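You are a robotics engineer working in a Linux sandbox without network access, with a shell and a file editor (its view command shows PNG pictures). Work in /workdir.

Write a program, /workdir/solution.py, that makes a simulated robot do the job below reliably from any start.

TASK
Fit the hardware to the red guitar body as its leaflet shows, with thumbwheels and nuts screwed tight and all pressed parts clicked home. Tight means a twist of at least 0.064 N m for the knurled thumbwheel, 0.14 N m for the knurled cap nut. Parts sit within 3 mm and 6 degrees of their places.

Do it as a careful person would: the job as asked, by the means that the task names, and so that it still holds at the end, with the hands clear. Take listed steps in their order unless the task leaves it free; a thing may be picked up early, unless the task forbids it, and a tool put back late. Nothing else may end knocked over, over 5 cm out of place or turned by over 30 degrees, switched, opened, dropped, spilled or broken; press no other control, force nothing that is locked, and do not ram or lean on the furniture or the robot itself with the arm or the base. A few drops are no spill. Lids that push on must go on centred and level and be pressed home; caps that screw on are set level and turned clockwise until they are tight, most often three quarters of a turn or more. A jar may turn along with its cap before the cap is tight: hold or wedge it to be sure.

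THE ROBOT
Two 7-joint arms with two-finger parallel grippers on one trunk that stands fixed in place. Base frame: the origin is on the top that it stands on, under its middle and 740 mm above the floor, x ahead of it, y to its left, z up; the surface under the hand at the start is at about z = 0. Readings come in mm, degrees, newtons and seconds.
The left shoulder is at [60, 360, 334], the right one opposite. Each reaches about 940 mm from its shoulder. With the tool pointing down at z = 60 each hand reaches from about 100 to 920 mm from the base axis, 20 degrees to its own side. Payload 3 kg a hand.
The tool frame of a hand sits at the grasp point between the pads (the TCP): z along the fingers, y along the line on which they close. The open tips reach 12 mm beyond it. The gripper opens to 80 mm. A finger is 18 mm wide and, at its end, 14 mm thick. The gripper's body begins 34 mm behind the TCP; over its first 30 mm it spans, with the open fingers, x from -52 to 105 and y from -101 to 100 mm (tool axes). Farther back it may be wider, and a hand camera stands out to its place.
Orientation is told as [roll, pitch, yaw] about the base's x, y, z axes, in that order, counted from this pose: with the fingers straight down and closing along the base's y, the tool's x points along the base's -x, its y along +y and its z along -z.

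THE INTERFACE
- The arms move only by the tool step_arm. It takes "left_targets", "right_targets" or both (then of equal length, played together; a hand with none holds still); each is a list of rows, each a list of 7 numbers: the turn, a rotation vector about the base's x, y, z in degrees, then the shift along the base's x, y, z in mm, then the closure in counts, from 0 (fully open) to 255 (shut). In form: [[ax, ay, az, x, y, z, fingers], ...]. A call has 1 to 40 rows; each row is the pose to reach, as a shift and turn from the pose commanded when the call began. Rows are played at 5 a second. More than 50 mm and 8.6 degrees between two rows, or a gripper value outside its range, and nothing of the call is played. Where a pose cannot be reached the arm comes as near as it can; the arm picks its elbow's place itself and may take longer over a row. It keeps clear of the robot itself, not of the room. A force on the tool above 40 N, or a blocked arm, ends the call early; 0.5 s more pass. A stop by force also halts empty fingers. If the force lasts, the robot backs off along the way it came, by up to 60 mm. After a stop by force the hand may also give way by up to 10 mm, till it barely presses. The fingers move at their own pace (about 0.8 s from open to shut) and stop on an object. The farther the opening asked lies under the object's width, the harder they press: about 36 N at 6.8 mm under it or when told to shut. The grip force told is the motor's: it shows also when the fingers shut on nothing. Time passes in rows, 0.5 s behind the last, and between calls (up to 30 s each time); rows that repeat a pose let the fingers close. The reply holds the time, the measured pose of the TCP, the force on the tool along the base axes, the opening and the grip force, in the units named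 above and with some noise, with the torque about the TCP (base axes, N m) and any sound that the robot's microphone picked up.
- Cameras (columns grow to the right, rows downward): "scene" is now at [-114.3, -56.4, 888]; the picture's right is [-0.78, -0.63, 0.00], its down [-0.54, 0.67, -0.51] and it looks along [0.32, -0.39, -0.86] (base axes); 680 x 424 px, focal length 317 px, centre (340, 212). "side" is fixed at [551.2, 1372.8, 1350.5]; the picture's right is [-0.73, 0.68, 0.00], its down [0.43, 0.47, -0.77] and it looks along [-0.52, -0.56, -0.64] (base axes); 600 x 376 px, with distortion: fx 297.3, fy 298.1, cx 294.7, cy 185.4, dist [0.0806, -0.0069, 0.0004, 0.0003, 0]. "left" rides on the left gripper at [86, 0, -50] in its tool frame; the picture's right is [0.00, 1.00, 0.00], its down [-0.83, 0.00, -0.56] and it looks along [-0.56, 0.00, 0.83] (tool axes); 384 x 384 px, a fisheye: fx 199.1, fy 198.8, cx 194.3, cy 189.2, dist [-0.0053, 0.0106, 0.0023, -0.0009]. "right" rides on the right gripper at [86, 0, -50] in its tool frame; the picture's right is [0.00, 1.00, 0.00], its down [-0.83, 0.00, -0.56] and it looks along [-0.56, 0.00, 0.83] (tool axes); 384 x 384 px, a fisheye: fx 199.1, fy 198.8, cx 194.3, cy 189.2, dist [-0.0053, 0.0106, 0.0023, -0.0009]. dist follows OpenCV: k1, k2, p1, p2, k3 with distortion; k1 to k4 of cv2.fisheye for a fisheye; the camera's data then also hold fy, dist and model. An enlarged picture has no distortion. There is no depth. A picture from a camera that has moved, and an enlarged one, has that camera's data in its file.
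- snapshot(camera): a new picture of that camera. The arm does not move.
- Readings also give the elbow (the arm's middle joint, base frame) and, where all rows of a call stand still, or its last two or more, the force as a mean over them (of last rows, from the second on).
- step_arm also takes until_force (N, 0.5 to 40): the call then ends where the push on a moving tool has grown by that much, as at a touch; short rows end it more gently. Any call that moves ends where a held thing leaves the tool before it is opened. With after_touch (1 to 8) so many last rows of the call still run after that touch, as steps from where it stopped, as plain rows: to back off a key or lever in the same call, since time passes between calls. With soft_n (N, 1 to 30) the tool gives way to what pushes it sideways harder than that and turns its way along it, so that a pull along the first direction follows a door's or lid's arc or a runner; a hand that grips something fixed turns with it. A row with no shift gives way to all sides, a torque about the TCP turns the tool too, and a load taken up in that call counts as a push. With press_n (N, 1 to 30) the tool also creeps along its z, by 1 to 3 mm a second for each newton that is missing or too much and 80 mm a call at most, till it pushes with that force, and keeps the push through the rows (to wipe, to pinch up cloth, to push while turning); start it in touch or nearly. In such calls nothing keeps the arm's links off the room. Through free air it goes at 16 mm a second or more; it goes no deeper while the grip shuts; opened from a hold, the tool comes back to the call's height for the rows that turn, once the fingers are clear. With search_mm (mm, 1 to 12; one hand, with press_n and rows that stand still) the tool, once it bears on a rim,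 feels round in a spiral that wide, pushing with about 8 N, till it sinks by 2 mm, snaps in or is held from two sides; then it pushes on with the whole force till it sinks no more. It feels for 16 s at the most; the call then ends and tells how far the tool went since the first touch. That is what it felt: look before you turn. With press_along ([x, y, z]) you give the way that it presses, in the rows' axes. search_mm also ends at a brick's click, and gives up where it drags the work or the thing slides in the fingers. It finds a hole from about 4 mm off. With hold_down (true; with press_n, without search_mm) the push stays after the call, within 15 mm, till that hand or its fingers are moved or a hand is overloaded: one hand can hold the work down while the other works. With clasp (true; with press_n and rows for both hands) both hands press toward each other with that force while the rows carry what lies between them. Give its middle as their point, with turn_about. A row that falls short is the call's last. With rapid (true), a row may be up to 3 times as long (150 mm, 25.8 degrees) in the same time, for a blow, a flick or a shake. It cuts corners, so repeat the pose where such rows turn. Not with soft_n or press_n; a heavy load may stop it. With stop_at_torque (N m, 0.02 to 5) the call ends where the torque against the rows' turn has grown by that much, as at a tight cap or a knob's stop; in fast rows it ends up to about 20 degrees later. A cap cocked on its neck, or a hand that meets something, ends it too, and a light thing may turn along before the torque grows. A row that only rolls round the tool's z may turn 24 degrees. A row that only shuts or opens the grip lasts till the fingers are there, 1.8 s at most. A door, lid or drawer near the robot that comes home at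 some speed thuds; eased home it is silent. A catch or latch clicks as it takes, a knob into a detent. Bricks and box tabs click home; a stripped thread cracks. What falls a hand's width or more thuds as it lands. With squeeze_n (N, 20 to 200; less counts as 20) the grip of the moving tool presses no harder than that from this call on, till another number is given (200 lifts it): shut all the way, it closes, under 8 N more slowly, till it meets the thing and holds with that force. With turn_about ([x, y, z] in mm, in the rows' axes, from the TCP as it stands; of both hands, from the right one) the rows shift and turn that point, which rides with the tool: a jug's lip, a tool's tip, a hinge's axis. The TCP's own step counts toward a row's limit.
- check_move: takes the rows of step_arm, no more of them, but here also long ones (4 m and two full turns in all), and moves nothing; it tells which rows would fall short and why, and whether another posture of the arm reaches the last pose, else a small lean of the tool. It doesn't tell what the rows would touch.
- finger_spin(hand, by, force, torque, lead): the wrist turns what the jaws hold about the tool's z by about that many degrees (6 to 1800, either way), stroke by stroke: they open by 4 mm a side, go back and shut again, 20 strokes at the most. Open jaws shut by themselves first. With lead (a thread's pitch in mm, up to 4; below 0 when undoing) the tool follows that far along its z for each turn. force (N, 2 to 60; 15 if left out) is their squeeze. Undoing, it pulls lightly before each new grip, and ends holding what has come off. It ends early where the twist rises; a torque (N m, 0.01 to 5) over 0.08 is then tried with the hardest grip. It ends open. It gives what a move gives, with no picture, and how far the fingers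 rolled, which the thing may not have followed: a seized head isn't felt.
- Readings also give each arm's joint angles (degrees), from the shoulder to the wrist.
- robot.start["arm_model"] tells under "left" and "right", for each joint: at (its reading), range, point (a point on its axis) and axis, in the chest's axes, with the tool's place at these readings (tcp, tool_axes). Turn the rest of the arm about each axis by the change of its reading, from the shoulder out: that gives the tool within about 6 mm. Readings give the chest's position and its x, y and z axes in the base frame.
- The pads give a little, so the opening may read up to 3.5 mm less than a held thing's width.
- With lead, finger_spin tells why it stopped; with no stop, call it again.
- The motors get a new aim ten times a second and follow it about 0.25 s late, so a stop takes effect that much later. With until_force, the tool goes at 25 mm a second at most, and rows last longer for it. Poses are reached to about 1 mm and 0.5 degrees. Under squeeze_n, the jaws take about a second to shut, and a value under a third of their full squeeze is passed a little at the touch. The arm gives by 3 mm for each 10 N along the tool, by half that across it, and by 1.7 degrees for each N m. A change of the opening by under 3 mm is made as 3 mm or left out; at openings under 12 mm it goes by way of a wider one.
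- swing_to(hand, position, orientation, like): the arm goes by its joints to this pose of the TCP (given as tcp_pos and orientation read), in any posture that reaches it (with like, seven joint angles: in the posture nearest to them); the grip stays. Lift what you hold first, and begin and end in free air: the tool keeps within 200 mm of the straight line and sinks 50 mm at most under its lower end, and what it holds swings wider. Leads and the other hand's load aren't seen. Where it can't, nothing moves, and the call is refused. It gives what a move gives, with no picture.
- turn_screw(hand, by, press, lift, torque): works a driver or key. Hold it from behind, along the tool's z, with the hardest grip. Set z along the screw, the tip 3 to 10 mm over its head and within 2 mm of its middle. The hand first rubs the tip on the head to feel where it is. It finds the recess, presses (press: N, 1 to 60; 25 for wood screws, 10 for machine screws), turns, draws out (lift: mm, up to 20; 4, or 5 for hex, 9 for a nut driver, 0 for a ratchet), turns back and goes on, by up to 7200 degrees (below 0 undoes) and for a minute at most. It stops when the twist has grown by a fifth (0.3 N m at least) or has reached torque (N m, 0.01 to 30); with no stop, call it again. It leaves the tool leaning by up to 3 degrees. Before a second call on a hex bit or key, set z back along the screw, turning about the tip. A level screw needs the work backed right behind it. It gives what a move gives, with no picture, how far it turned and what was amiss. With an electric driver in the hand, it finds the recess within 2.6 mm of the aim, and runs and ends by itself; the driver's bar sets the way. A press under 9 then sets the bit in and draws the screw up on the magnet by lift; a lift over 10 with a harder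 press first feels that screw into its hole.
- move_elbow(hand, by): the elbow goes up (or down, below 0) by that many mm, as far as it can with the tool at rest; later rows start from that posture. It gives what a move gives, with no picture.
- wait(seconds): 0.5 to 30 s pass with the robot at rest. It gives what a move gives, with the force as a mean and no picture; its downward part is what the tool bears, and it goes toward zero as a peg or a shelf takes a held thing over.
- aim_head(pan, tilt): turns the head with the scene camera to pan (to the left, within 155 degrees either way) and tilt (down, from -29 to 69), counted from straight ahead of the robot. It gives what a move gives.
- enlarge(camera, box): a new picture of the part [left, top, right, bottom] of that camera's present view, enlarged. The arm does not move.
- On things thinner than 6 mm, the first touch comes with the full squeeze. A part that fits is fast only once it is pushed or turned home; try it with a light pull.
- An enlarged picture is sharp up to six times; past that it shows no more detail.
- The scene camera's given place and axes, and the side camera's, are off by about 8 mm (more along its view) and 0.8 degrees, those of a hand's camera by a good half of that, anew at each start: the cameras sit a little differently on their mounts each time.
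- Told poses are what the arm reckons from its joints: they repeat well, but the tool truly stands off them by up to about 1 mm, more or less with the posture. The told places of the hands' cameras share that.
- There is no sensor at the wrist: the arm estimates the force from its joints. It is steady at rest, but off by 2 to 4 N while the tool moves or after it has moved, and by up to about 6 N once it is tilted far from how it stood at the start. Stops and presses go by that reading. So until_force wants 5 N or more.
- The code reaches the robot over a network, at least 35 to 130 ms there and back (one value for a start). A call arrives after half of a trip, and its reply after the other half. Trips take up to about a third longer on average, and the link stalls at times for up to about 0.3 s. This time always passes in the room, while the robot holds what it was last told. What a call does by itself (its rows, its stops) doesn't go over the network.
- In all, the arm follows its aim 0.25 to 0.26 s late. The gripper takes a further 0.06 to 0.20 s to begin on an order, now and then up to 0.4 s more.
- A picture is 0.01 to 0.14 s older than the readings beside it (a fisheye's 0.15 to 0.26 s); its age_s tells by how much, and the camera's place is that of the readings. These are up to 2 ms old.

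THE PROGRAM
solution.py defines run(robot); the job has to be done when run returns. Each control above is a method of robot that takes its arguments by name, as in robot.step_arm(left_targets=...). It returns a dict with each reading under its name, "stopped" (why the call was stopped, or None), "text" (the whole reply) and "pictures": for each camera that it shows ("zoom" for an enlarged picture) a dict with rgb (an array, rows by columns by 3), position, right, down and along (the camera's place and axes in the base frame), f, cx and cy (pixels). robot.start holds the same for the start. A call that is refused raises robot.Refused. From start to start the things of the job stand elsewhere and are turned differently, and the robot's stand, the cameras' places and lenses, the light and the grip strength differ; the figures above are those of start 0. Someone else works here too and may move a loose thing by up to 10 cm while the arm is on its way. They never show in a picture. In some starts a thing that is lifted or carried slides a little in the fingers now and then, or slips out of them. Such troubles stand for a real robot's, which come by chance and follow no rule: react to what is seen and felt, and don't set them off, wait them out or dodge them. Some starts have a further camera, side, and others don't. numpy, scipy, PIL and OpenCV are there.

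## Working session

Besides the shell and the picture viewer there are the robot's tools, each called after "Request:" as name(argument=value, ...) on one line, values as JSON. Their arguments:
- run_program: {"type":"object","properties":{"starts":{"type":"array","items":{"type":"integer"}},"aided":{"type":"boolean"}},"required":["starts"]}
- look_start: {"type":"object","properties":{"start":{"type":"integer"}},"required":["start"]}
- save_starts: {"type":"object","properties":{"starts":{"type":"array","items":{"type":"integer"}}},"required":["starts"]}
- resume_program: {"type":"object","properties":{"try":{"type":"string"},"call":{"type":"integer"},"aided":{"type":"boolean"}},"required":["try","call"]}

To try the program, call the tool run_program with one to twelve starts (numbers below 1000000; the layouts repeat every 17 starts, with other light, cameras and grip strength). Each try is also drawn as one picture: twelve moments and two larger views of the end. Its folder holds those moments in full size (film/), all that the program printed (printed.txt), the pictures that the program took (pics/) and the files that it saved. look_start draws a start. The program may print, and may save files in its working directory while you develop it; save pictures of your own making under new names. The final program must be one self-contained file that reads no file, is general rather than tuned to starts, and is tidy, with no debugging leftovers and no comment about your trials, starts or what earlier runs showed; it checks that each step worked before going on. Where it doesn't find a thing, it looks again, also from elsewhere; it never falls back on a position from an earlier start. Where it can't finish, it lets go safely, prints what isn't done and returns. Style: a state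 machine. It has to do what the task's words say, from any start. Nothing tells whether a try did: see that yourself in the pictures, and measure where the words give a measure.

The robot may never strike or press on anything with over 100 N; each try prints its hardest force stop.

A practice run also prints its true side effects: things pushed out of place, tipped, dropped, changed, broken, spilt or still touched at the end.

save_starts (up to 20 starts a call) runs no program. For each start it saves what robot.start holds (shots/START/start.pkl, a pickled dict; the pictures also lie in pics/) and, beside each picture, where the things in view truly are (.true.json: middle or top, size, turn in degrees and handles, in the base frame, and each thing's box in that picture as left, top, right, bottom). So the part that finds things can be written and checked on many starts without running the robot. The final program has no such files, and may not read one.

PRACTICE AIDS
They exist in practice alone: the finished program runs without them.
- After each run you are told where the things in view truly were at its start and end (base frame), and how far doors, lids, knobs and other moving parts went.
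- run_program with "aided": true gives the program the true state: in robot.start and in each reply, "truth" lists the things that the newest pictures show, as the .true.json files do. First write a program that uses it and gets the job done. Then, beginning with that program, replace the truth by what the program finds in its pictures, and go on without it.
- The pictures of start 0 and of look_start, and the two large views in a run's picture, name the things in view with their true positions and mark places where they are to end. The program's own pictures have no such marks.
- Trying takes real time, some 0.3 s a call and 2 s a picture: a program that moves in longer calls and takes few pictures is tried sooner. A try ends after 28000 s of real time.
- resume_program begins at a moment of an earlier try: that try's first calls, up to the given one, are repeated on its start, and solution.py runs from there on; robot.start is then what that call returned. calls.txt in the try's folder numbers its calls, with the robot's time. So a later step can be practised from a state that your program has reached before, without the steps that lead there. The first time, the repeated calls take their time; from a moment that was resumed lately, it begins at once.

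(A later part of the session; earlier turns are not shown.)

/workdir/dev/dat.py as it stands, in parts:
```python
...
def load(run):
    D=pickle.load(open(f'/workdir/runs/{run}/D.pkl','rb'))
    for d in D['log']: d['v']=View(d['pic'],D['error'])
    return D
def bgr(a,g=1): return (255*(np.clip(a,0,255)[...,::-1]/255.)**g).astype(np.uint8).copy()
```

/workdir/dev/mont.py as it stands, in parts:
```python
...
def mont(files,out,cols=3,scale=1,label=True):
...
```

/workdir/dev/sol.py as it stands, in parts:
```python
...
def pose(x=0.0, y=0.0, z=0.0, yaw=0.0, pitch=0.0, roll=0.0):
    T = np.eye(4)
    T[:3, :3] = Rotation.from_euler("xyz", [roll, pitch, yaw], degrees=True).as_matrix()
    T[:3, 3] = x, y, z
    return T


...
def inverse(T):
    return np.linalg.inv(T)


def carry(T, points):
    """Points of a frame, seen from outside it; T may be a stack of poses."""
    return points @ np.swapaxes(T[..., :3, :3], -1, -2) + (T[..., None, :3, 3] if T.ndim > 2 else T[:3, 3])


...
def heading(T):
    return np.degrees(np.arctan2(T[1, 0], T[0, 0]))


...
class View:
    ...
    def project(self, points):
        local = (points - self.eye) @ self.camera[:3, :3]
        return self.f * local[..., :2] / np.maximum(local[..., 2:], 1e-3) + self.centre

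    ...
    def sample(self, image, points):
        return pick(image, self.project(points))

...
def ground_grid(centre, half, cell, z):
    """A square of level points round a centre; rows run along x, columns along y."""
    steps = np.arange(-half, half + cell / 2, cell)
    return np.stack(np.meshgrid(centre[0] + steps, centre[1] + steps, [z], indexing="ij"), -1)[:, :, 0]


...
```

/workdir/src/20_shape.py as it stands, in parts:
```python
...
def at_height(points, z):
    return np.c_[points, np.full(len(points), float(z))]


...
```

```bash
cd /workdir && cat src/50_arm.py dev/common.py dev/tap.py dev/dat.py dev/build.py solution.py
```

```text
# ---------------------------------------------------------------------------------- the arms

class Arm:
    """Plans and makes the moves of one arm, and takes the pictures of its camera."""

    TRAVEL_FLOOR = 88        # all that travels stays above the guitar and what is fitted to it
    JOINT_COST = np.array([1, 1, 1, 1, 0.7, 0.5, 0.25])

    def __init__(self, robot, side, room):
        self.robot, self.side, self.room = robot, side, room
        self.kinematics = Kinematics(robot.start, side)
        self.lens = robot.start["pictures"][side]
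        self.reply = robot.start
        self.error = np.zeros(9)
        self.calibrated = False
        self.other = None
        self.closure = 0
        self.load = np.zeros((0, 3))
        self.skin = np.vstack([box_skin(low, high, 30) for low, high in hand_boxes(80)[1:8]])
        self.random = np.random.default_rng(0)

    def read(self, name):
        return self.reply[f"{self.side}_{name}"]

    @property
    def tool(self):
        roll, pitch, yaw = self.read("orientation")
        return pose(*self.read("tcp_pos"), yaw=yaw, pitch=pitch, roll=roll) @ FINGERS_DOWN

    @property
    def joints(self):
        return np.array(self.read("joint angles"), float)

    # -- planning

    def bulk(self):
        """Centres and radii of balls that cover the arm and its hand as they stand."""
        frames = self.kinematics.frames(self.joints)
        hand = carry(frames[0, -1], np.array([(0, -60, -60), (0, 60, -60), (60, 0, -55), (0, 0, -30)]))
        return np.r_[self.kinematics.balls(frames)[0], hand], np.r_[self.kinematics.BALLS[:, 4], [62] * 4]

    def clearance(self, q, travelling=True):
        """How far the arm keeps from the room, the other arm and itself, for each row of joint angles."""
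        frames = self.kinematics.frames(q)
        balls, link, radius = self.kinematics.balls(frames), *self.kinematics.BALLS[:, [0, 4]].T
        hand = carry(frames[:, -1], np.r_[self.skin, self.load])
        points = np.concatenate([balls[:, link > 1], hand], 1)
        radii = np.r_[radius[link > 1], np.zeros(hand.shape[1])]
        outer = np.r_[link[link > 1] > 5, np.ones(hand.shape[1], bool)]
        others, other_radii = self.other.bulk()
        links = radii > 0
        free = [(self.room.distance(points) - radii - 10 * links).min(1),
                (points[..., 2] - radii - self.TRAVEL_FLOOR)[:, links | travelling].min(1),
                ball_gap(points, radii, others[None], other_radii) - 25,
                ball_gap(points[:, outer], radii[outer], balls[:, link < 3], radius[link < 3])]
        return np.min(free, 0)

    def plan(self, first, *onward):
        """The best posture at `first` from which the tool can go on through the other poses, and its cost."""
        q = postures = self.kinematics.postures(first, 3)
        if not len(q):
            return None, np.inf
        free, slack = self.clearance(q), self.kinematics.room_to_limits(q)
        for T in onward:
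            good = free > 3
            if not good.any():
                return None, np.inf
            postures, free, slack = postures[good], free[good], slack[good]
            q, reached = self.kinematics.follow(q[good], T)
            free = np.minimum(free, np.where(reached, self.clearance(q, travelling=False), -1))
            slack = np.minimum(slack, self.kinematics.room_to_limits(q))
        cost = (0.3 * np.linalg.norm((postures - self.joints) * self.JOINT_COST, axis=1)
                + 0.4 * np.abs(postures[:, [0, 2, 4]]).sum(1)
                + 8 * np.maximum(0, 12 - slack) + 2 * np.maximum(0, 30 - free))
        cost[(free <= 3) | (slack <= 2)] = np.inf
        return (postures[cost.argmin()], cost.min()) if np.isfinite(cost.min()) else (None, np.inf)

    def passable(self, a, b):
        """Whether the joints can go straight from a to b; ends that lie close to something may be left."""
        share = np.linspace(0, 1, 3 + int(np.abs((b - a) * self.JOINT_COST).max() / 2))[:, None]
        free = self.clearance(a + share * (b - a))
        return (free >= np.minimum(8, min(free[0], free[-1]) - 1)).all()

    def route(self, goal):
        """Postures that lead to the goal: a tree is grown from each end until the two meet."""
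        trees = [[[self.joints]], [[goal]]]
        low, high = self.kinematics.low + 6, self.kinematics.high - 6
        meeting = [trees[0][0], trees[1][0]]
        for attempt in range(4000):
            if meeting and self.passable(meeting[0][-1], meeting[1][-1]):
                return self.shorten(meeting[0] + meeting[1][::-1])
            share = self.random.random()
            aim = self.joints + share * (goal - self.joints) + self.random.normal(0, min(90, 12 + attempt / 3), 7)
            aim, meeting = np.clip(aim, low, high), None
            branch = self.nearest(trees[attempt % 2], aim)
            step = aim - branch[-1]
            new = branch[-1] + step * min(1, 45 / np.linalg.norm(step * self.JOINT_COST))
            if self.clearance(new)[0] > 8 and self.passable(branch[-1], new):
                trees[attempt % 2].append(branch + [new])
                meeting = [self.nearest(tree, new) for tree in trees]
        raise Setback(f"the {self.side} arm finds no way")

    def nearest(self, tree, q):
        return tree[np.linalg.norm((np.array([branch[-1] for branch in tree]) - q) * self.JOINT_COST, axis=1).argmin()]

    def shorten(self, path):
        short = [path[0]]
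        while len(path) > 1:
            far = next(k for k in range(len(path) - 1, 0, -1) if k == 1 or self.passable(path[0], path[k]))
            path = path[far:]
            short.append(path[0])
        return short

    # -- moving

    def call(self, name, **arguments):
        try:
            self.reply = getattr(self.robot, name)(**arguments)
        except self.robot.Refused as refusal:
            raise Setback(f"{name} was refused: {refusal}")
        return self.reply["stopped"]

    def travel(self, goal):
        """Swings to a posture through free air, in stages short enough to stay on the checked path."""
        path = self.route(goal)
        for a, b in zip(path, path[1:]):
            stages = int(np.ceil(np.abs((b - a) * self.JOINT_COST).max() / 45))
            for stage in range(1, stages + 1):
                q = a + (b - a) * stage / stages
                T = self.kinematics.frames(q)[0, -1] @ FINGERS_DOWN
                angles = Rotation.from_matrix(T[:3, :3]).as_euler("xyz", degrees=True)
                if self.call("swing_to", hand=self.side, position=T[:3, 3].tolist(),
                             orientation=angles.tolist(), like=q.tolist()):
                    raise Setback(f"the swing was stopped: {self.reply['stopped']}")
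        self.call("wait", seconds=0.5)

    def rows(self, target, pace, start=None):
        start = self.tool if start is None else start
        step = np.r_[turn_between(start, target), target[:3, 3] - start[:3, 3]]
        count = int(np.ceil(max(np.linalg.norm(step[3:]) / pace, np.linalg.norm(step[:3]) / 7, 1)))
        return [[*(step * k / count).tolist(), self.closure] for k in range(1, count + 1)]

    def play(self, rows, **options):
        return self.call("step_arm", **{f"{self.side}_targets": rows}, **options)

    def move(self, target, pace=30, **options):
        """Moves the tool in a straight line at `pace` mm a row; returns why it stopped, if it did."""
        while True:
            rows = self.rows(target, pace)
            stopped = self.play(rows[:40], **options)
            if stopped or len(rows) <= 40:
                return stopped

    def set_gap(self, gap):
        self.closure = int(np.clip(round(255 * (1 - gap / 80)), 0, 255))
        self.play([[0, 0, 0, 0, 0, 0, self.closure]])

    # -- looking

    def look(self, point, half):
        """A picture that reaches about `half` mm round a point."""
        local = carry(inverse(self.tool @ CAMERA @ twist(self.error[:6])), np.array(point, float))
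        corners = (local[:2] + half * np.linalg.norm(local) / local[2] * np.array([(-1, -1), (-1, 1), (1, -1), (1, 1)]))
        off_axis = np.linalg.norm(corners, axis=1, keepdims=True)
        pixels = self.lens["f"] * unit(corners) * np.arctan2(off_axis, local[2]) + (self.lens["cx"], self.lens["cy"])
        size = self.lens["rgb"].shape[0]
        side = int(np.clip(np.ptp(pixels, axis=0).mean(), size / 6, size))
        left, top = np.clip(np.round(pixels.mean(0) - side / 2), 0, size - side).astype(int).tolist()
        reply = self.robot.enlarge(camera=self.side, box=[left, top, left + side, top + side])
        return View(reply["pictures"]["zoom"], self.error)

    def in_sight(self, q, point):
        """Whether the camera sees a point past the room and both arms."""
        frames = self.kinematics.frames(q)
        eye = (frames[0, -1] @ CAMERA)[:3, 3]
        ray = (eye + np.linspace(0.1, 0.9, 17)[:, None] * (point - eye))[None]
        own = self.kinematics.BALLS[:, 0] < 5
        others, radii = self.other.bulk()
        return min(self.room.distance(ray).min() + 10, ball_gap(ray, np.zeros(17), others[None], radii)[0],
                   ball_gap(ray, np.zeros(17), self.kinematics.balls(frames)[:, own], self.kinematics.BALLS[own, 4])[0]) > 0

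    def face(self, point, distance, yaws=range(-135, 181, 45), slants=(0, 15, 30, 45), wish=None):
        """Takes the camera to where it looks down on a point, as steeply as it can; False if it cannot."""
        point, best, chosen = np.array(point, float), np.inf, None
        for slant in slants:
            for yaw, bearing in itertools.product(yaws, range(0, 360, 45) if slant else [0]):
                if 4 * slant >= best:
                    break
                ray = pose(yaw=bearing, pitch=slant)[:3, 2]
                aim = twist((0, 0, 0, *(slant * np.cross(UP, ray) / max(np.hypot(*ray[:2]), 1e-9))))
                camera = aim @ pose(yaw=yaw, pitch=24) @ FINGERS_DOWN @ CAMERA
                camera[:3, 3] = point + distance * ray
                q, cost = self.plan(camera @ inverse(CAMERA))
                cost += 4 * slant
                if cost < best and self.in_sight(q, point):
                    best, chosen = cost, q
        if chosen is not None:
            self.travel(chosen)
        return chosen is not None


def ball_gap(points, radii, centres, centre_radii):
    """The least gap between two sets of balls, for each row."""
    square = dot(points, points)[:, :, None] + dot(centres, centres)[:, None] - 2 * points @ np.swapaxes(centres, 1, 2)
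    return (np.sqrt(np.maximum(square, 0)) - radii[:, None] - centre_radii).min((1, 2))
import sys,time; sys.path.insert(0,'/workdir/dev')
from sol import *
from tap import Tap
np.set_printoptions(suppress=True,linewidth=200,precision=2)
def begin(robot):
    r=Tap(robot); room=Room(); R=Arm(r,'right',room); L=Arm(r,'left',room); R.other=L; L.other=R
    T=L.tool; T[0,3]=min(T[0,3],400); T[2,3]=420; L.move(T)
    L.travel(L.plan(pose(220,660,400,yaw=60)@FINGERS_DOWN)[0])
    R.travel(R.plan(pose(400,-300,380,pitch=24)@FINGERS_DOWN)[0])
    r.tag='home'; v=R.look((380,-300,50),450); G=spot_guitar(v)
    G,e,sc=fit_guitar([v],G,R.error,False); room.guitar=G; print('rough',G[:3,3],heading(G),sc)
    views=[v]; r.tag='cal'
    for x,y,z,yaw,pitch in ((0,0,220,0,10),(0,30,140,-80,0),(0,-60,140,80,0),(0,0,200,150,10),(0,0,200,-150,10),(0,60,110,0,0),(-20,-60,110,0,0)):
        q,c=R.plan(G@pose(x,y,z,yaw=yaw,pitch=pitch)@FINGERS_DOWN)
        if q is None: print('no',x,y,yaw); continue
        R.travel(q); views.append(R.look(carry(G,np.array([-10,y,0.])),z*.8))
    G,R.error,sc=fit_guitar(views,G,R.error); room.guitar=G
    print('guitar',G[:3,3],round(heading(G),2),R.error,round(sc,2))
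    return r,room,R,L,G
# wraps the robot: keeps every picture with the truth beside it
import pickle,time
class Tap:
    def __init__(s,robot):
        s.r=robot; s.start=robot.start; s.Refused=robot.Refused; s.log=[]; s.tag=''; s.last=robot.start
    def __getattr__(s,name):
        f=getattr(s.r,name)
        def call(**k):
            r=f(**k)
            if 'clock' in r and 'right_tcp_pos' in r: s.last=r
            if name in('enlarge','snapshot'):
                s.log.append(dict(tag=s.tag,side=k['camera'],pic=list(r['pictures'].values())[0],truth=r.get('truth'),st={a:b for a,b in s.last.items() if a not in('pictures','arm_model','truth')}))
            return r
        return call
    def save(s,**extra): pickle.dump(dict(log=s.log,**extra),open('D.pkl','wb'))
import sys,pickle,glob; sys.path.insert(0,'/workdir/dev')
from sol import *
from mont import mont
np.set_printoptions(suppress=True,linewidth=200,precision=2)
def load(run):
    D=pickle.load(open(f'/workdir/runs/{run}/D.pkl','rb'))
    for d in D['log']: d['v']=View(d['pic'],D['error'])
    return D
def bgr(a,g=1): return (255*(np.clip(a,0,255)[...,::-1]/255.)**g).astype(np.uint8).copy()
import glob
open('/workdir/dev/sol.py','w').write(''.join(open(f).read() for f in sorted(glob.glob('/workdir/src/*.py'))))
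import sys; sys.path.insert(0,'/workdir/dev')
from common import *
def run(robot):
    r,room,R,L,G=begin(robot)
    def at(T):
        q,c=R.plan(T@FINGERS_DOWN)
        if q is None: return False
        try: R.travel(q)
        except Setback as e: print(e); return False
        return True
    P=dict(gold=(246,20,15,45,-166),black=(201,-203,15,45,-35),battery=(184,-397,12,35,-84),bridge=(266,-704,10,52,-83),tail=(156,-602,8,60,-12),ring=(363,16,18,55,-77),guard=(466,-2,16,62,-77),
           panel=(320,-760,15,95,0),knob=(343,-806,10,18,0),switch=(532,-632,20,26,0),jack=(361,-605,14,22,0),wheel=(408,-629,4,16,0),nut=(437,-179,8,16,0),cap=(471,-774,30,22,0))
    P['nut']=(572,1,8,16,0)
    for n,(x,y,z,half,yaw0) in P.items():
        r.tag=n
        if R.face((x,y,z),max(200,half*2.6)): R.look((x,y,z),half)
        for yaw in (0,90,180,270):
            if any(at(pose(x,y,104,yaw=yaw+yaw0+d)@pose(x=-120)) for d in (0,25,-25)): R.look((x,y,z),half)
    r.tag='pins'
    pins=[(37,-44,10),(-37,-44,10),(41,-90,12),(-41,-90,12),(-66,120,6),(-65,39,6),(42.5,0,3),(-42.5,0,3),(42.5,88,3),(-42.5,88,3),(-92,12,3),(-92,-144,3)]
    for yaw in (0,100,-100):
      for cy in (-80,60):
        if at(G@pose(-20,cy,60,yaw=yaw)):
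            for k,p in enumerate(pins):
                if (p[1]<-20)==(cy<0): r.tag='pin%d'%k; R.look(carry(G,np.array(p,float)),16)
            r.tag='local'; R.look(carry(G,np.array((-20,cy,0.))),110)
    r.tag='leaf'
    for y,yaw in ((-330,55),(-250,30),(300,-30),(370,-55),(420,35)):
        if at(G@pose(60,y,150,yaw=yaw)): R.look(carry(G,np.array((200,(-190 if y<0 else 235 if yaw<0 else 500),40.))),200)
    r.tag='mast'
    for T in (pose(260,0,150,yaw=180),pose(150,-150,200,yaw=130),pose(150,150,200,yaw=-130)):
        if at(T): R.look((20,0,60),170)
    L.travel(L.plan(pose(330,130,330,yaw=-90,pitch=-40)@FINGERS_DOWN)[0])
    r.tag='hand'
    for yaw in (0,90,-90):
        at(pose(330,-230,300,yaw=yaw)); L.look((330,-230,335),125); L.look((330,-230,310),55)
    r.tag='guitarL'; at(pose(330,-500,350)); L.look(G[:3,3],200)
    r.save(G=G,error=R.error)
```

```bash
cd /workdir && cat dev/pfit.py dev/t3.py dev/mont.py dev/fake.py; ls pics runs/015_start3 runs/015_start3/pics | head -60; nproc; free -g
```

```text
# parametric multi-view fit of shapes, for modelling
from dat import *
def logim(v): return cv2.GaussianBlur(np.log(v.rgb.astype(np.float32)+12),(0,0),1.0)
def pfit(views,make,p0,reaches=(1.5,1,.6,.4),fixed=(),sig=3):
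    names=[k for k in p0 if k not in fixed]; p=dict(p0); I=[logim(v) for v in views]
    x=np.r_[[p[k] for k in names],np.zeros(2*len(views))].astype(float); x0=x.copy(); N=len(names); sig=np.r_[[sig]*N,[.15]*(2*len(views))]; cams=[v.camera.copy() for v in views]
    def shape(x):
        for i,v in enumerate(views): v.camera=pose(*x[N+2*i:N+2*i+2])@cams[i]; v.eye=v.camera[:3,3]
        q=dict(p,**dict(zip(names,x))); return make(type('P',(),q)),pose(q.get('x',0),q.get('y',0),q.get('z',0),yaw=q.get('yaw',0))
    for reach in reaches:
        S,T=shape(x); obs=[]
        for v,im in zip(views,I):
            P,t=S.edges(carry(inverse(T),v.eye)); W=carry(T,P); px,n,g=v.find_edges(im,W,t@T[:3,:3].T,reach); ok=g>.05
            obs.append((px[ok],n[ok],np.minimum(g[ok]/.25,1)**.5,W[ok]))
        def pts(x):
            S,T=shape(x); out=[]
            for b in S.blocks+S.marks: out.append(b)
            return S,T
        # each edge point is tied to its block through that block's signed distance
        S,T=shape(x); B=S.blocks+S.marks; ties=[]
        for px,n,w,W in obs:
            L=carry(inverse(T),W); d=np.array([abs(b.distance(L))+np.maximum(0,np.maximum(b.foot-L[:,2],L[:,2]-b.top)) for b in B]); k=d.argmin(0)
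            c=np.array([[b.x,b.y,b.foot] for b in B])[k]; s=np.array([[b.length/2,b.width/2,max(b.top-b.foot,1e-6)] for b in B])[k]
            ties.append((k,(L-c)/s))
        def res(x):
            S,T=shape(x); B=S.blocks+S.marks; C=np.array([[b.x,b.y,b.foot] for b in B]); Z=np.array([[b.length/2,b.width/2,max(b.top-b.foot,1e-6)] for b in B]); out=[]
            for v,(px,n,w,W),(k,u) in zip(views,obs,ties):
                out.append(dot(v.project(carry(T,C[k]+u*Z[k]))-px,n)*w)
            return np.r_[np.concatenate(out),(x-x0)/sig]
        r=least_squares(res,x,loss='cauchy',f_scale=.6,max_nfev=15); x=r.x
    S,T=shape(x); print({k:round(float(v),2) for k,v in zip(names,x)},'res',round(np.median(abs(r.fun)),2),'off',abs(x[N:]).max().round(2))
    return S,T
def draw(v,S,T,k=1):
    im=cv2.resize(bgr(v.rgb,.75),None,fx=k,fy=k,interpolation=cv2.INTER_CUBIC); P,_=S.edges(carry(inverse(T),v.eye))
    for u in np.round((v.project(carry(T,P))+.5)*k-.5).astype(int):
        if 0<=u[0]<im.shape[1]-1 and 0<=u[1]<im.shape[0]-1: im[u[1]:u[1]+2,u[0]:u[0]+2]=(255,0,255)
    return im
import sys; sys.path.insert(0,"/workdir/dev")
from pfit import *
D=load('015_start3'); V=lambda t:[l['v'] for l in D['log'] if l['tag']==t]; ims=[]
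def go(t,make,n=4,**p):
    print(t,end=' '); vs=V(t)[:n]; S,T=pfit(vs,make,p,fixed=p.pop('fix',()) if 0 else ()); ims.extend(draw(v,S,T) for v in vs[:2])
go('switch',lambda p:Shape([disc(0,0,p.d0,0,p.z1),disc(0,0,p.d1,p.z1,p.z2),disc(0,0,p.d2,p.z2,p.z3),disc(0,0,p.d3,p.z3,p.z4)]),x=532,y=-632,d0=16,z1=12,d1=32,z2=14,d2=15,z3=23,d3=4,z4=36)
go('jack',lambda p:Shape([disc(0,0,p.d0,0,p.z1),disc(0,0,p.d1,p.z1,p.z2),disc(0,0,p.d2,p.z2,p.z3)],[disc(0,0,p.d3,p.z3)]),x=361,y=-605,d0=13,z1=14,d1=30,z2=16,d2=16,z3=26,d3=6)
go('nut',lambda p:Shape([disc(0,0,p.d0,0,p.z1)]),x=572,y=1,d0=18,z1=14)
go('cap',lambda p:Shape([disc(0,0,p.d0,p.z0,p.z1)],[disc(0,0,p.d1,p.z2)]),x=471,y=-774,d0=11,z0=22,z1=35,d1=5,z2=40)
go('knob',lambda p:Shape([disc(0,0,p.d0,0,p.z1)],[disc(0,0,p.d1,p.z2)]),x=343,y=-806,d0=20,z1=15,d1=12.5,z2=18)
go('wheel',lambda p:Shape([disc(0,0,p.d0,0,p.z1)],[disc(0,0,p.d1,p.z1)]),5,x=408,y=-629,d0=21,z1=7,d1=5.6)
go('bridge',lambda p:Shape([Block(0,0,p.l,p.w,p.w/2,0,p.z1)],[disc(s*p.h,0,p.d,p.z1) for s in(-1,1)]+[Block(0,0,p.l2,p.w2,0,p.z1,p.z1)]),x=266,y=-704,yaw=7,l=88,w=15,z1=11,h=37,d=5,l2=62,w2=11)
go('tail',lambda p:Shape([Block(0,0,p.l,p.w,p.w/2,0,p.z1)],[disc(s*p.h,0,p.d,p.z1) for s in(-1,1)]),5,x=156,y=-602,yaw=78,l=102,w=19,z1=13,h=41,d=7)
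go('ring',lambda p:Shape([Block(0,0,p.l,p.w,3,p.z0,p.z1)],[disc(s*p.h,0,p.d,p.z1) for s in(-1,1)]+[Block(0,0,p.l2,p.w2,0,p.z1,p.z1)]),5,x=363,y=16,yaw=13,l=92,w=48,z0=14,z1=21,h=41,d=4,l2=71.5,w2=39.5)
go('panel',lambda p:Shape([Block(0,0,p.l,p.w,p.w/2,p.z0,p.z1)]+[disc(s*p.s,0,p.dp,0,p.z0) for s in(-1.5,-.5,.5,1.5)]+[disc(s*p.s,0,p.dn,p.z1,p.z2) for s in(-1.5,-.5,.5,1.5)]+[disc(s*p.s,0,p.ds,p.z2,p.z3) for s in(-1.5,-.5,.5,1.5)],[disc(s*p.h,0,p.d,p.z1) for s in(-1,1)]),x=320,y=-760,yaw=0,l=170,w=34,z0=12,z1=14.5,s=37,dp=23,dn=12,z2=17,ds=5.5,z3=29,h=77,d=4)
for t,x,y,yaw in(('gold',246,20,-76),('black',201,-203,55)):
  go(t,lambda p:Shape([Block(0,0,p.l,p.w,2,0,p.z1)],[disc(i*p.a,j*p.b,p.d,p.z2) for i in(-2.5,-1.5,-.5,.5,1.5,2.5) for j in(-1,1)]),5,x=x,y=y,yaw=yaw,l=70,w=38,z1=20,z2=20.5,a=10.3,b=9,d=5)
go('battery',lambda p:Shape([Block(0,0,p.l,p.w,1.5,0,p.z1)]),x=184,y=-397,yaw=-84,l=46,w=26,z1=17)
mont(ims,'pics/a.png',6,.8)
import cv2,glob,sys,numpy as np
def mont(files,out,cols=3,scale=1,label=True):
    ims=[]
    for f in files:
        im=cv2.imread(f) if isinstance(f,str) else f
        if scale!=1: im=cv2.resize(im,None,fx=scale,fy=scale,interpolation=cv2.INTER_CUBIC if scale>1 else cv2.INTER_AREA)
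        if label and isinstance(f,str): cv2.putText(im,f.split('/')[-1][:-4],(3,12),0,0.4,(0,255,255),1)
        ims.append(im)
    H=max(i.shape[0] for i in ims); W=max(i.shape[1] for i in ims)
    rows=(len(ims)+cols-1)//cols
    M=np.zeros((rows*H,cols*W,3),np.uint8)
    for k,i in enumerate(ims): M[k//cols*H:k//cols*H+i.shape[0],k%cols*W:k%cols*W+i.shape[1]]=i
    cv2.imwrite(out,M)
if __name__=='__main__':
    mont(sys.argv[4:],sys.argv[1],int(sys.argv[2]),float(sys.argv[3]))
# kinematic stand-in for planning tests
import pickle,numpy as np
from sol import *
class Fake:
    class Refused(Exception): pass
    def __init__(s,n):
        s.start=pickle.load(open(f'/workdir/shots/{n}/start.pkl','rb')); s.st=dict(s.start); s.n=0
    def swing_to(s,hand,position,orientation,like):
        s.st=dict(s.st); s.st[hand+'_tcp_pos']=position; s.st[hand+'_orientation']=orientation; s.st[hand+'_joint angles']=like; s.n+=1
        return s.st
def arms(r):
    room=Room(); R=Arm(r,'right',room); L=Arm(r,'left',room); R.other=L; L.other=R
    return room,R,L
pics:
a.png
b.png
c.png
l1.png
l2.png
l3.png
m0.png
m1.png
m2.png

runs/015_start3:
D.pkl
calls.txt
film
film.png
pics
printed.txt
solution.py

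runs/015_start3/pics:
000_left.json
000_left.png
000_right.json
000_right.png
000_scene.json
000_scene.png
000_side.json
000_side.png
011_zoom.json
011_zoom.png
014_zoom.json
014_zoom.png
018_zoom.json
018_zoom.png
022_zoom.json
022_zoom.png
025_zoom.json
025_zoom.png
029_zoom.json
029_zoom.png
034_zoom.json
034_zoom.png
037_zoom.json
037_zoom.png
042_zoom.json
042_zoom.png
047_zoom.json
047_zoom.png
051_zoom.json
051_zoom.png
056_zoom.json
056_zoom.png
060_zoom.json
060_zoom.png
064_zoom.json
064_zoom.png
071_zoom.json
071_zoom.png
081_zoom.json
2
               total        used        free      shared  buff/cache   available
Mem:               3           0           3           0           0           3
Swap:              0           0           0
```

View /workdir/pics/a.png

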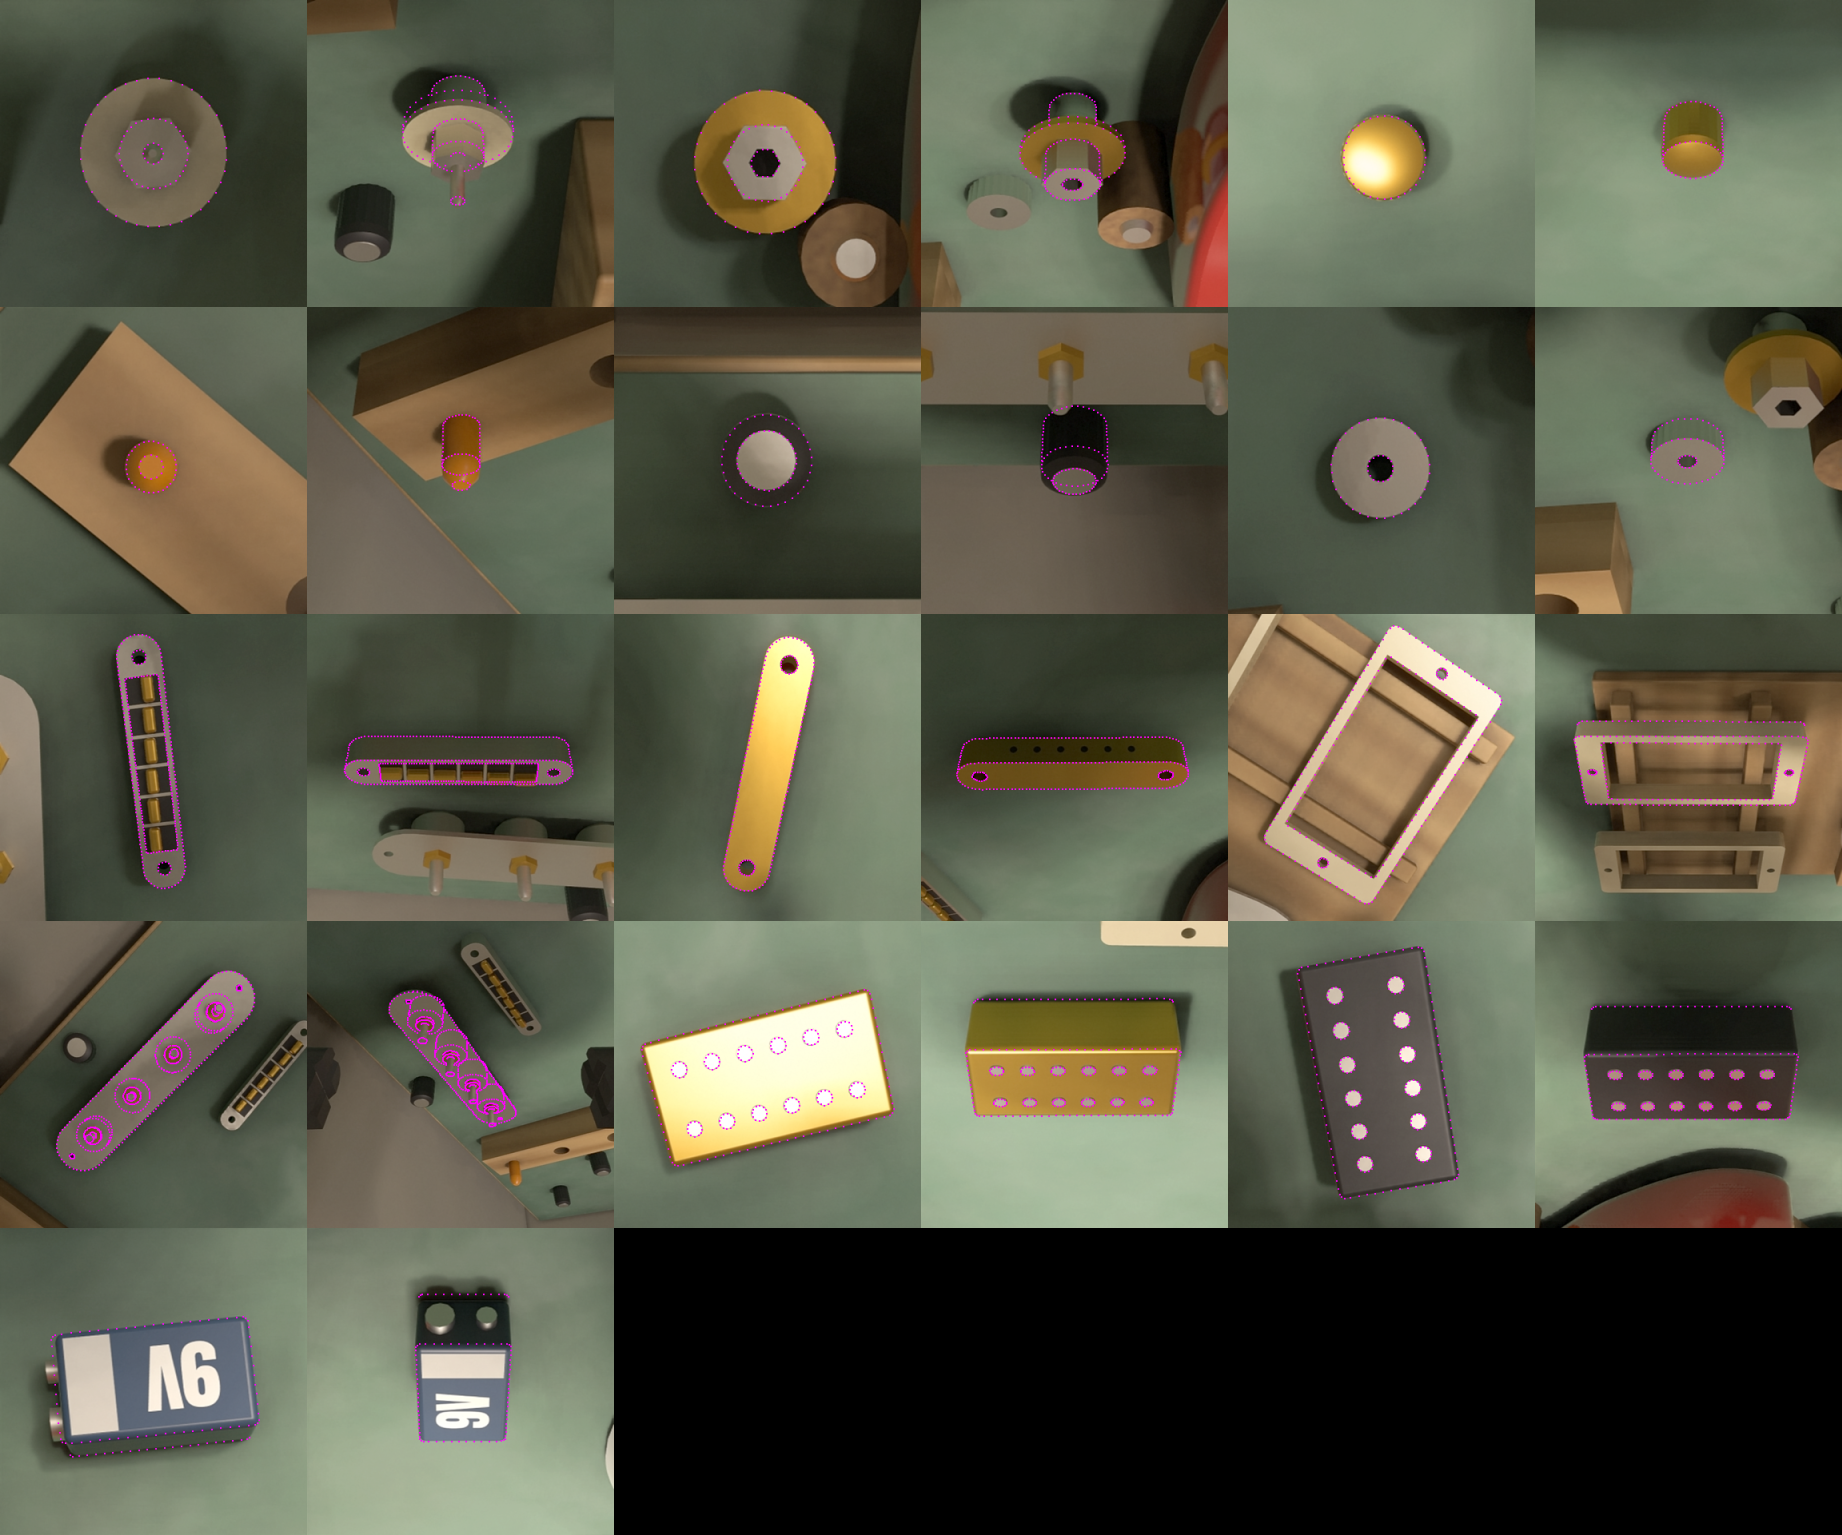

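View /workdir/start0/pics/000_scene.png

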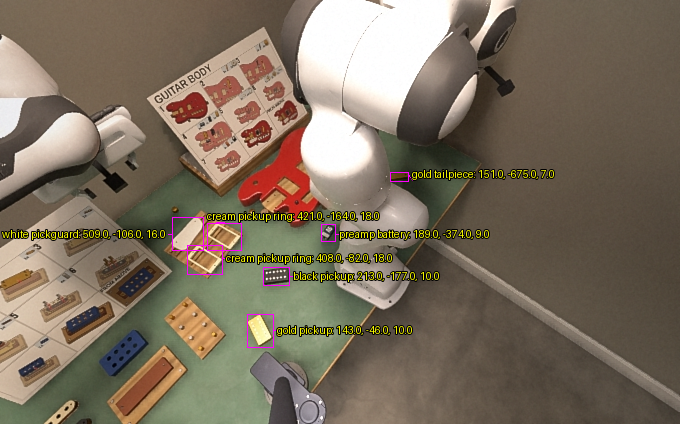

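```bash
cd /workdir && cat > dev/t4.py <<'E'
import sys; sys.path.insert(0,"/workdir/dev")
from pfit import *
D=load('015_start3'); V=lambda t:[l['v'] for l in D['log'] if l['tag']==t]
print(D['G'][:3,3],heading(D['G']))
import collections; print(collections.Counter(l['tag'] for l in D['log']))
ims=[]
for v in V('guard'):
    g=ground_grid((466,-2),70,.25,17); ims.append(bgr(v.sample(v.rgb,g)))
mont(ims,'pics/a.png',3,1)
ims=[]
for k in range(12):
    ims+= [bgr(v.rgb,.8) for v in V('pin%d'%k)[:3]]
mont(ims,'pics/b.png',9,.55)
E
python3 dev/t4.py
```

```text
[ 380.41 -397.24   50.  ] 0.043706588649698876
Counter({'cal': 7, 'local': 6, 'hand': 6, 'gold': 5, 'tail': 5, 'ring': 5, 'guard': 5, 'jack': 5, 'wheel': 5, 'leaf': 5, 'black': 4, 'bridge': 4, 'panel': 4, 'switch': 4, 'cap': 4, 'battery': 3, 'pin0': 3, 'pin1': 3, 'pin2': 3, 'pin3': 3, 'pin11': 3, 'pin4': 3, 'pin5': 3, 'pin6': 3, 'pin7': 3, 'pin8': 3, 'pin9': 3, 'pin10': 3, 'knob': 2, 'nut': 2, 'home': 1, 'mast': 1, 'guitarL': 1})
```

View /workdir/pics/a.png

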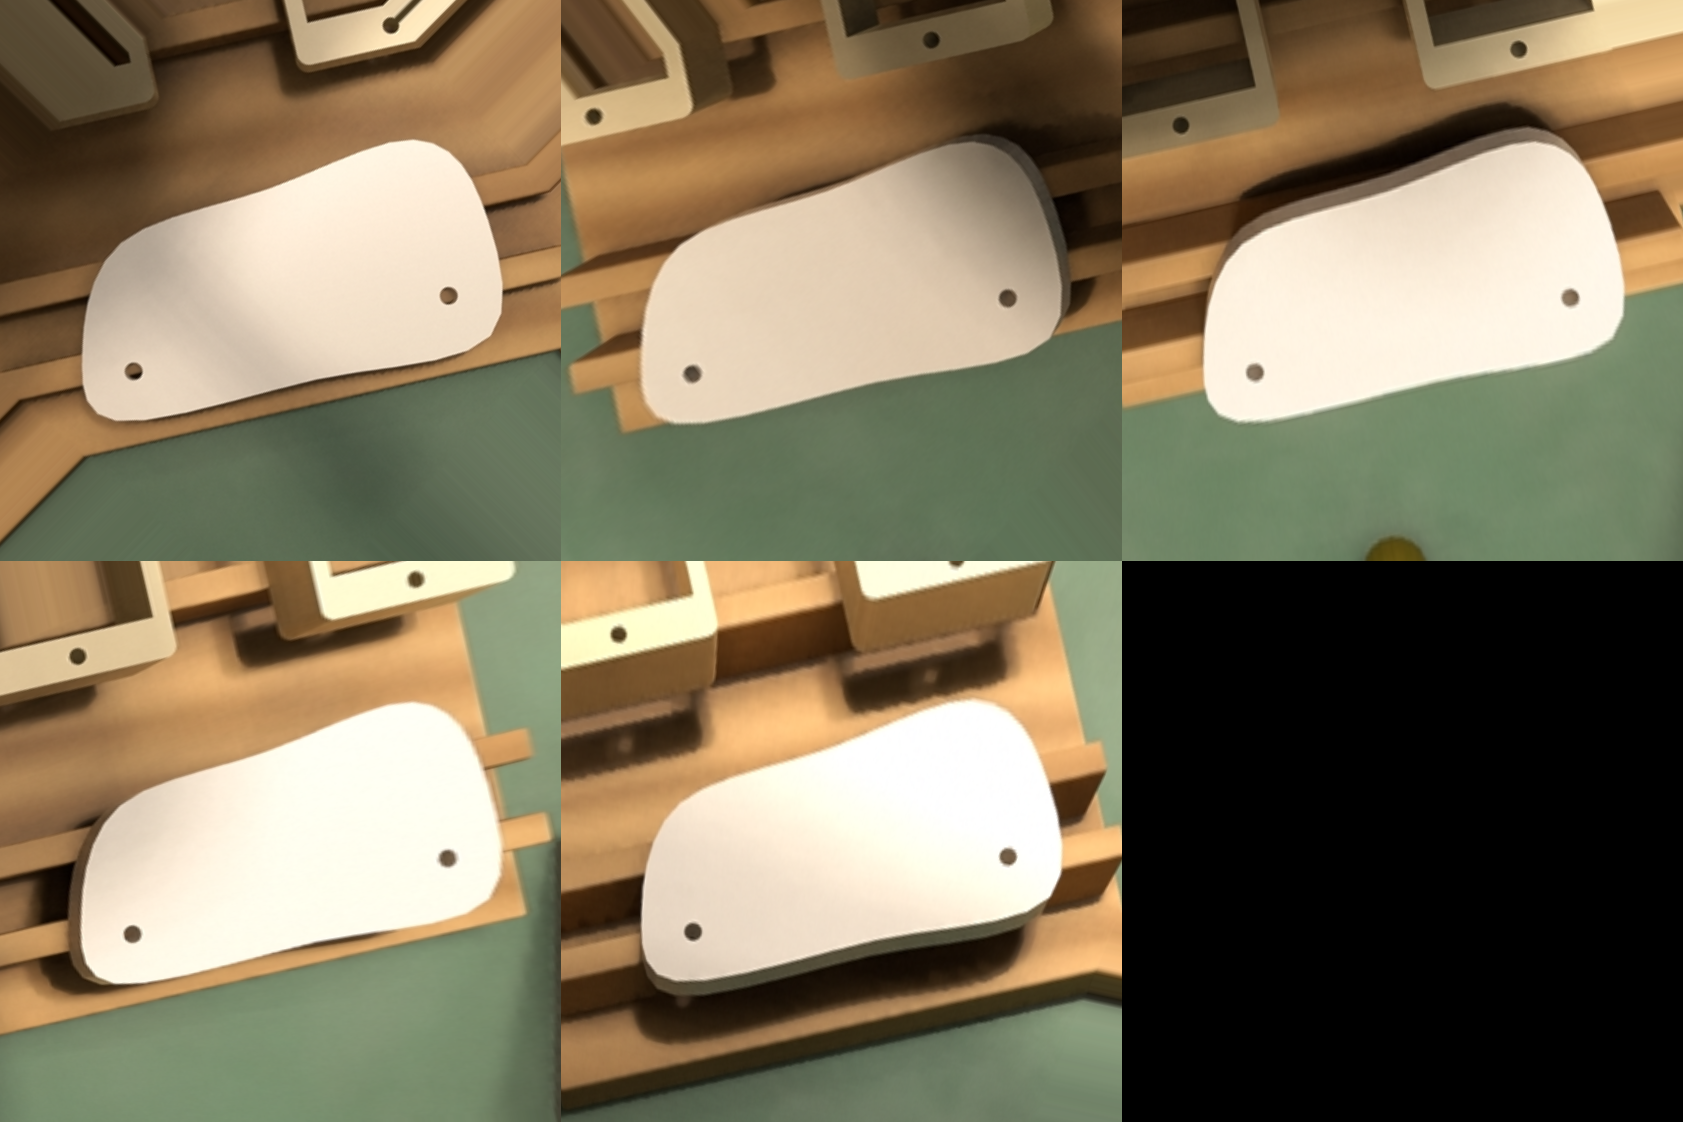

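View /workdir/pics/b.png

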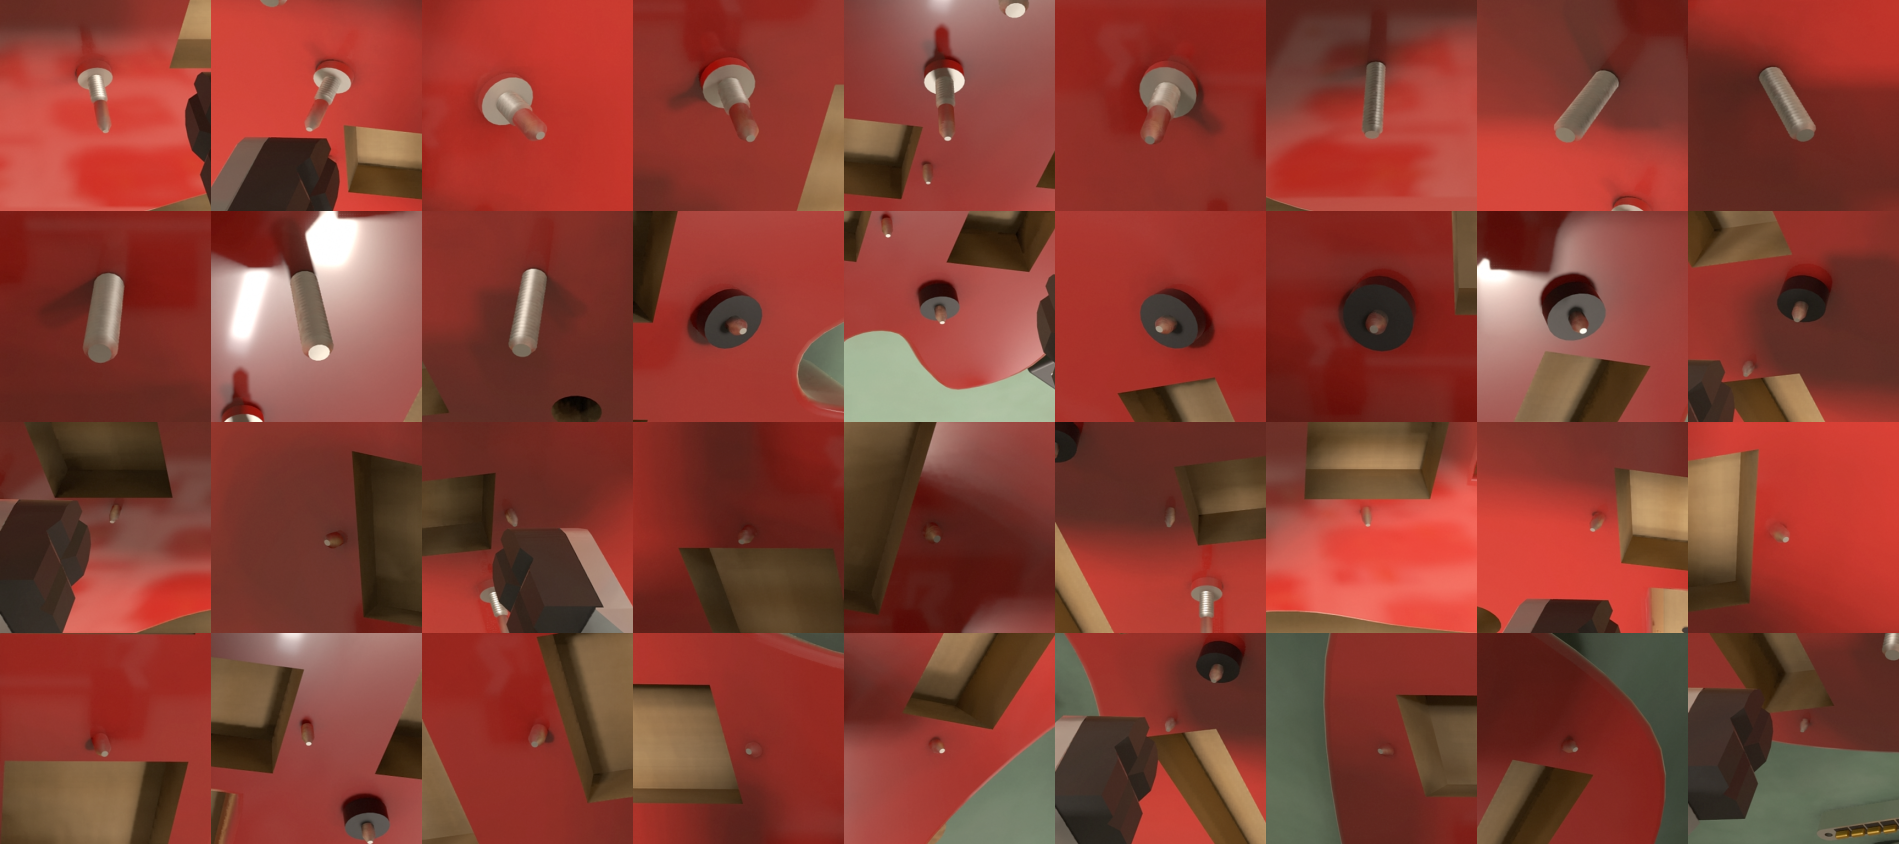

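```bash
cd /workdir && cat > dev/t4.py <<'E'
import sys; sys.path.insert(0,"/workdir/dev")
from pfit import *
D=load('015_start3'); V=lambda t:[l['v'] for l in D['log'] if l['tag']==t]; G=D['G']
tips=[[(106,129),(309,128),(540,135)],[(750,138),(948,138),(1149,140)],[(1373,134),(1564,135),(1808,134)],[(100,353),(318,352),(521,349)],[(743,330),(941,321),(1161,328)],[(1377,328),(1584,330),(1797,318)],
[(113,521),(329,541),(514,524)],[(743,541),(937,537),(1169,525)],[(1368,524),(1593,528),(1785,538)],[(105,753),(308,742),(534,742)],[(757,751),(941,749),(1168,729)],[(1381,750),(1574,748),(1804,728)]]
for k,t in enumerate(tips):
    vs=V('pin%d'%k); px=[(np.array(p)%211+.5)/.55-.5 for p in t]
    r=least_squares(lambda p:np.concatenate([v.project(carry(G,p))-u for v,u in zip(vs,px)]),[0,0,0.]); print(k,r.x,abs(r.fun).max().round(1))
# guard outline
v=V('guard')[0]; print(v.eye)
hs=[[(133,371),(449,296)],[(131,374),(447,298)],[(133,372),(448,297)],[(132,373),(448,297)],[(132,370),(447,295)]]
vs=V('guard'); H=[]
for j in range(2):
    px=[v.project(np.array([466-70+h[j][1]*.25,-2-70+h[j][0]*.25,17])) for v,h in zip(vs,hs)]
    r=least_squares(lambda p:np.concatenate([v.project(p)-u for v,u in zip(vs,px)]),[466,0,17.]); print(r.x,abs(r.fun).max()); H.append(r.x)
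print(np.linalg.norm(H[0]-H[1]))
g=ground_grid((466,-2),70,.1,17); im=v.sample(v.rgb,g).astype(np.float32); m=(cv2.GaussianBlur(im[...,2],(0,0),2)>115).astype(np.uint8)
n,lab=cv2.connectedComponents(m); m=(lab==lab[700,700]).astype(np.uint8)
cs,_=cv2.findContours(m,cv2.RETR_CCOMP,cv2.CHAIN_APPROX_NONE)
W=[np.c_[466-70+c[:,0,1]*.1,-2-70+c[:,0,0]*.1] for c in cs if len(c)>30]
W.sort(key=len); print([(w.mean(0),np.ptp(w,axis=0)) for w in W])
h=[w.mean(0) for w in W[:2]]; h.sort(key=lambda p:p[1]); print(np.linalg.norm(h[1]-h[0]))
print([t for l in D['log'] if l['truth'] for t in l['truth'] if 'guard' in str(t)][:1])
for yaw in (np.degrees(np.arctan2(*(h[1]-h[0])[::-1])),):
    T=pose(*np.mean(h,0),yaw=yaw); P=carry(inverse(T),at_height(W[-1],0))[:,:2]; print(yaw,P.min(0),P.max(0),(P.min(0)+P.max(0))/2)
    ap=cv2.approxPolyDP(P.astype(np.float32)[:,None],.17,True)[:,0]; print(len(ap),np.round(ap,1).tolist())
E
python3 dev/t4.py
```

```text
0 [ 36.79 -43.84  20.97] 1.5
1 [-37.22 -43.94  21.44] 2.5
2 [ 41.21 -89.52  23.27] 2.1
3 [-41.06 -89.69  23.29] 2.3
4 [-65.63 120.42  10.11] 1.1
5 [-64.86  39.73  10.18] 1.6
6 [40.8   0.55  5.6 ] 1.5
7 [-40.76   0.56   5.61] 1.5
8 [40.91 88.42  5.52] 2.2
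9 [-40.83  88.55   5.61] 3.3
10 [-91.69  13.21   3.61] 5.5
11 [ -92.11 -143.9     3.42] 2.4
[466.33  -2.3  215.19]
[488.97 -38.87  17.12] 0.7862180995185213
[470.11  39.96  17.17] 0.8762124298855696
81.05084614215762
[(array([488.72, -38.67]), array([4.4, 4.4])), (array([469.83,  40.08]), array([4.3, 4.3])), (array([468.47,   1.05]), array([ 70.5, 105.3]))]
80.99224167605566
[]
103.48998409298811 [-53.64 -14.89] [54.95 40.96] [ 0.65 13.04]
35 [[51.5, 31.0], [49.099998474121094, 35.20000076293945], [45.400001525878906, 38.29999923706055], [41.29999923706055, 40.099998474121094], [34.900001525878906, 41.0], [26.5, 40.29999923706055], [3.5, 36.70000076293945], [-22.100000381469727, 35.099998474121094], [-29.299999237060547, 34.0], [-35.79999923706055, 31.899999618530273], [-41.0, 28.299999237060547], [-44.70000076293945, 24.0], [-47.5, 19.299999237060547], [-50.0, 13.699999809265137], [-52.099998474121094, 6.900000095367432], [-53.599998474121094, 0.20000000298023224], [-53.5, -4.5], [-51.79999923706055, -8.199999809265137], [-48.0, -10.800000190734863], [-40.400001525878906, -12.5], [-30.0, -13.100000381469727], [3.700000047683716, -12.5], [33.20000076293945, -14.899999618530273], [41.20000076293945, -14.5], [43.099998474121094, -14.199999809265137], [47.900001525878906, -12.399999618530273], [49.400001525878906, -11.0], [52.400001525878906, -7.199999809265137], [53.70000076293945, -2.0999999046325684], [54.20000076293945, -1.2000000476837158], [54.5, 0.20000000298023224], [54.900001525878906, 7.900000095367432], [54.599998474121094, 16.200000762939453], [54.0, 21.299999237060547], [53.20000076293945, 25.700000762939453]]
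```

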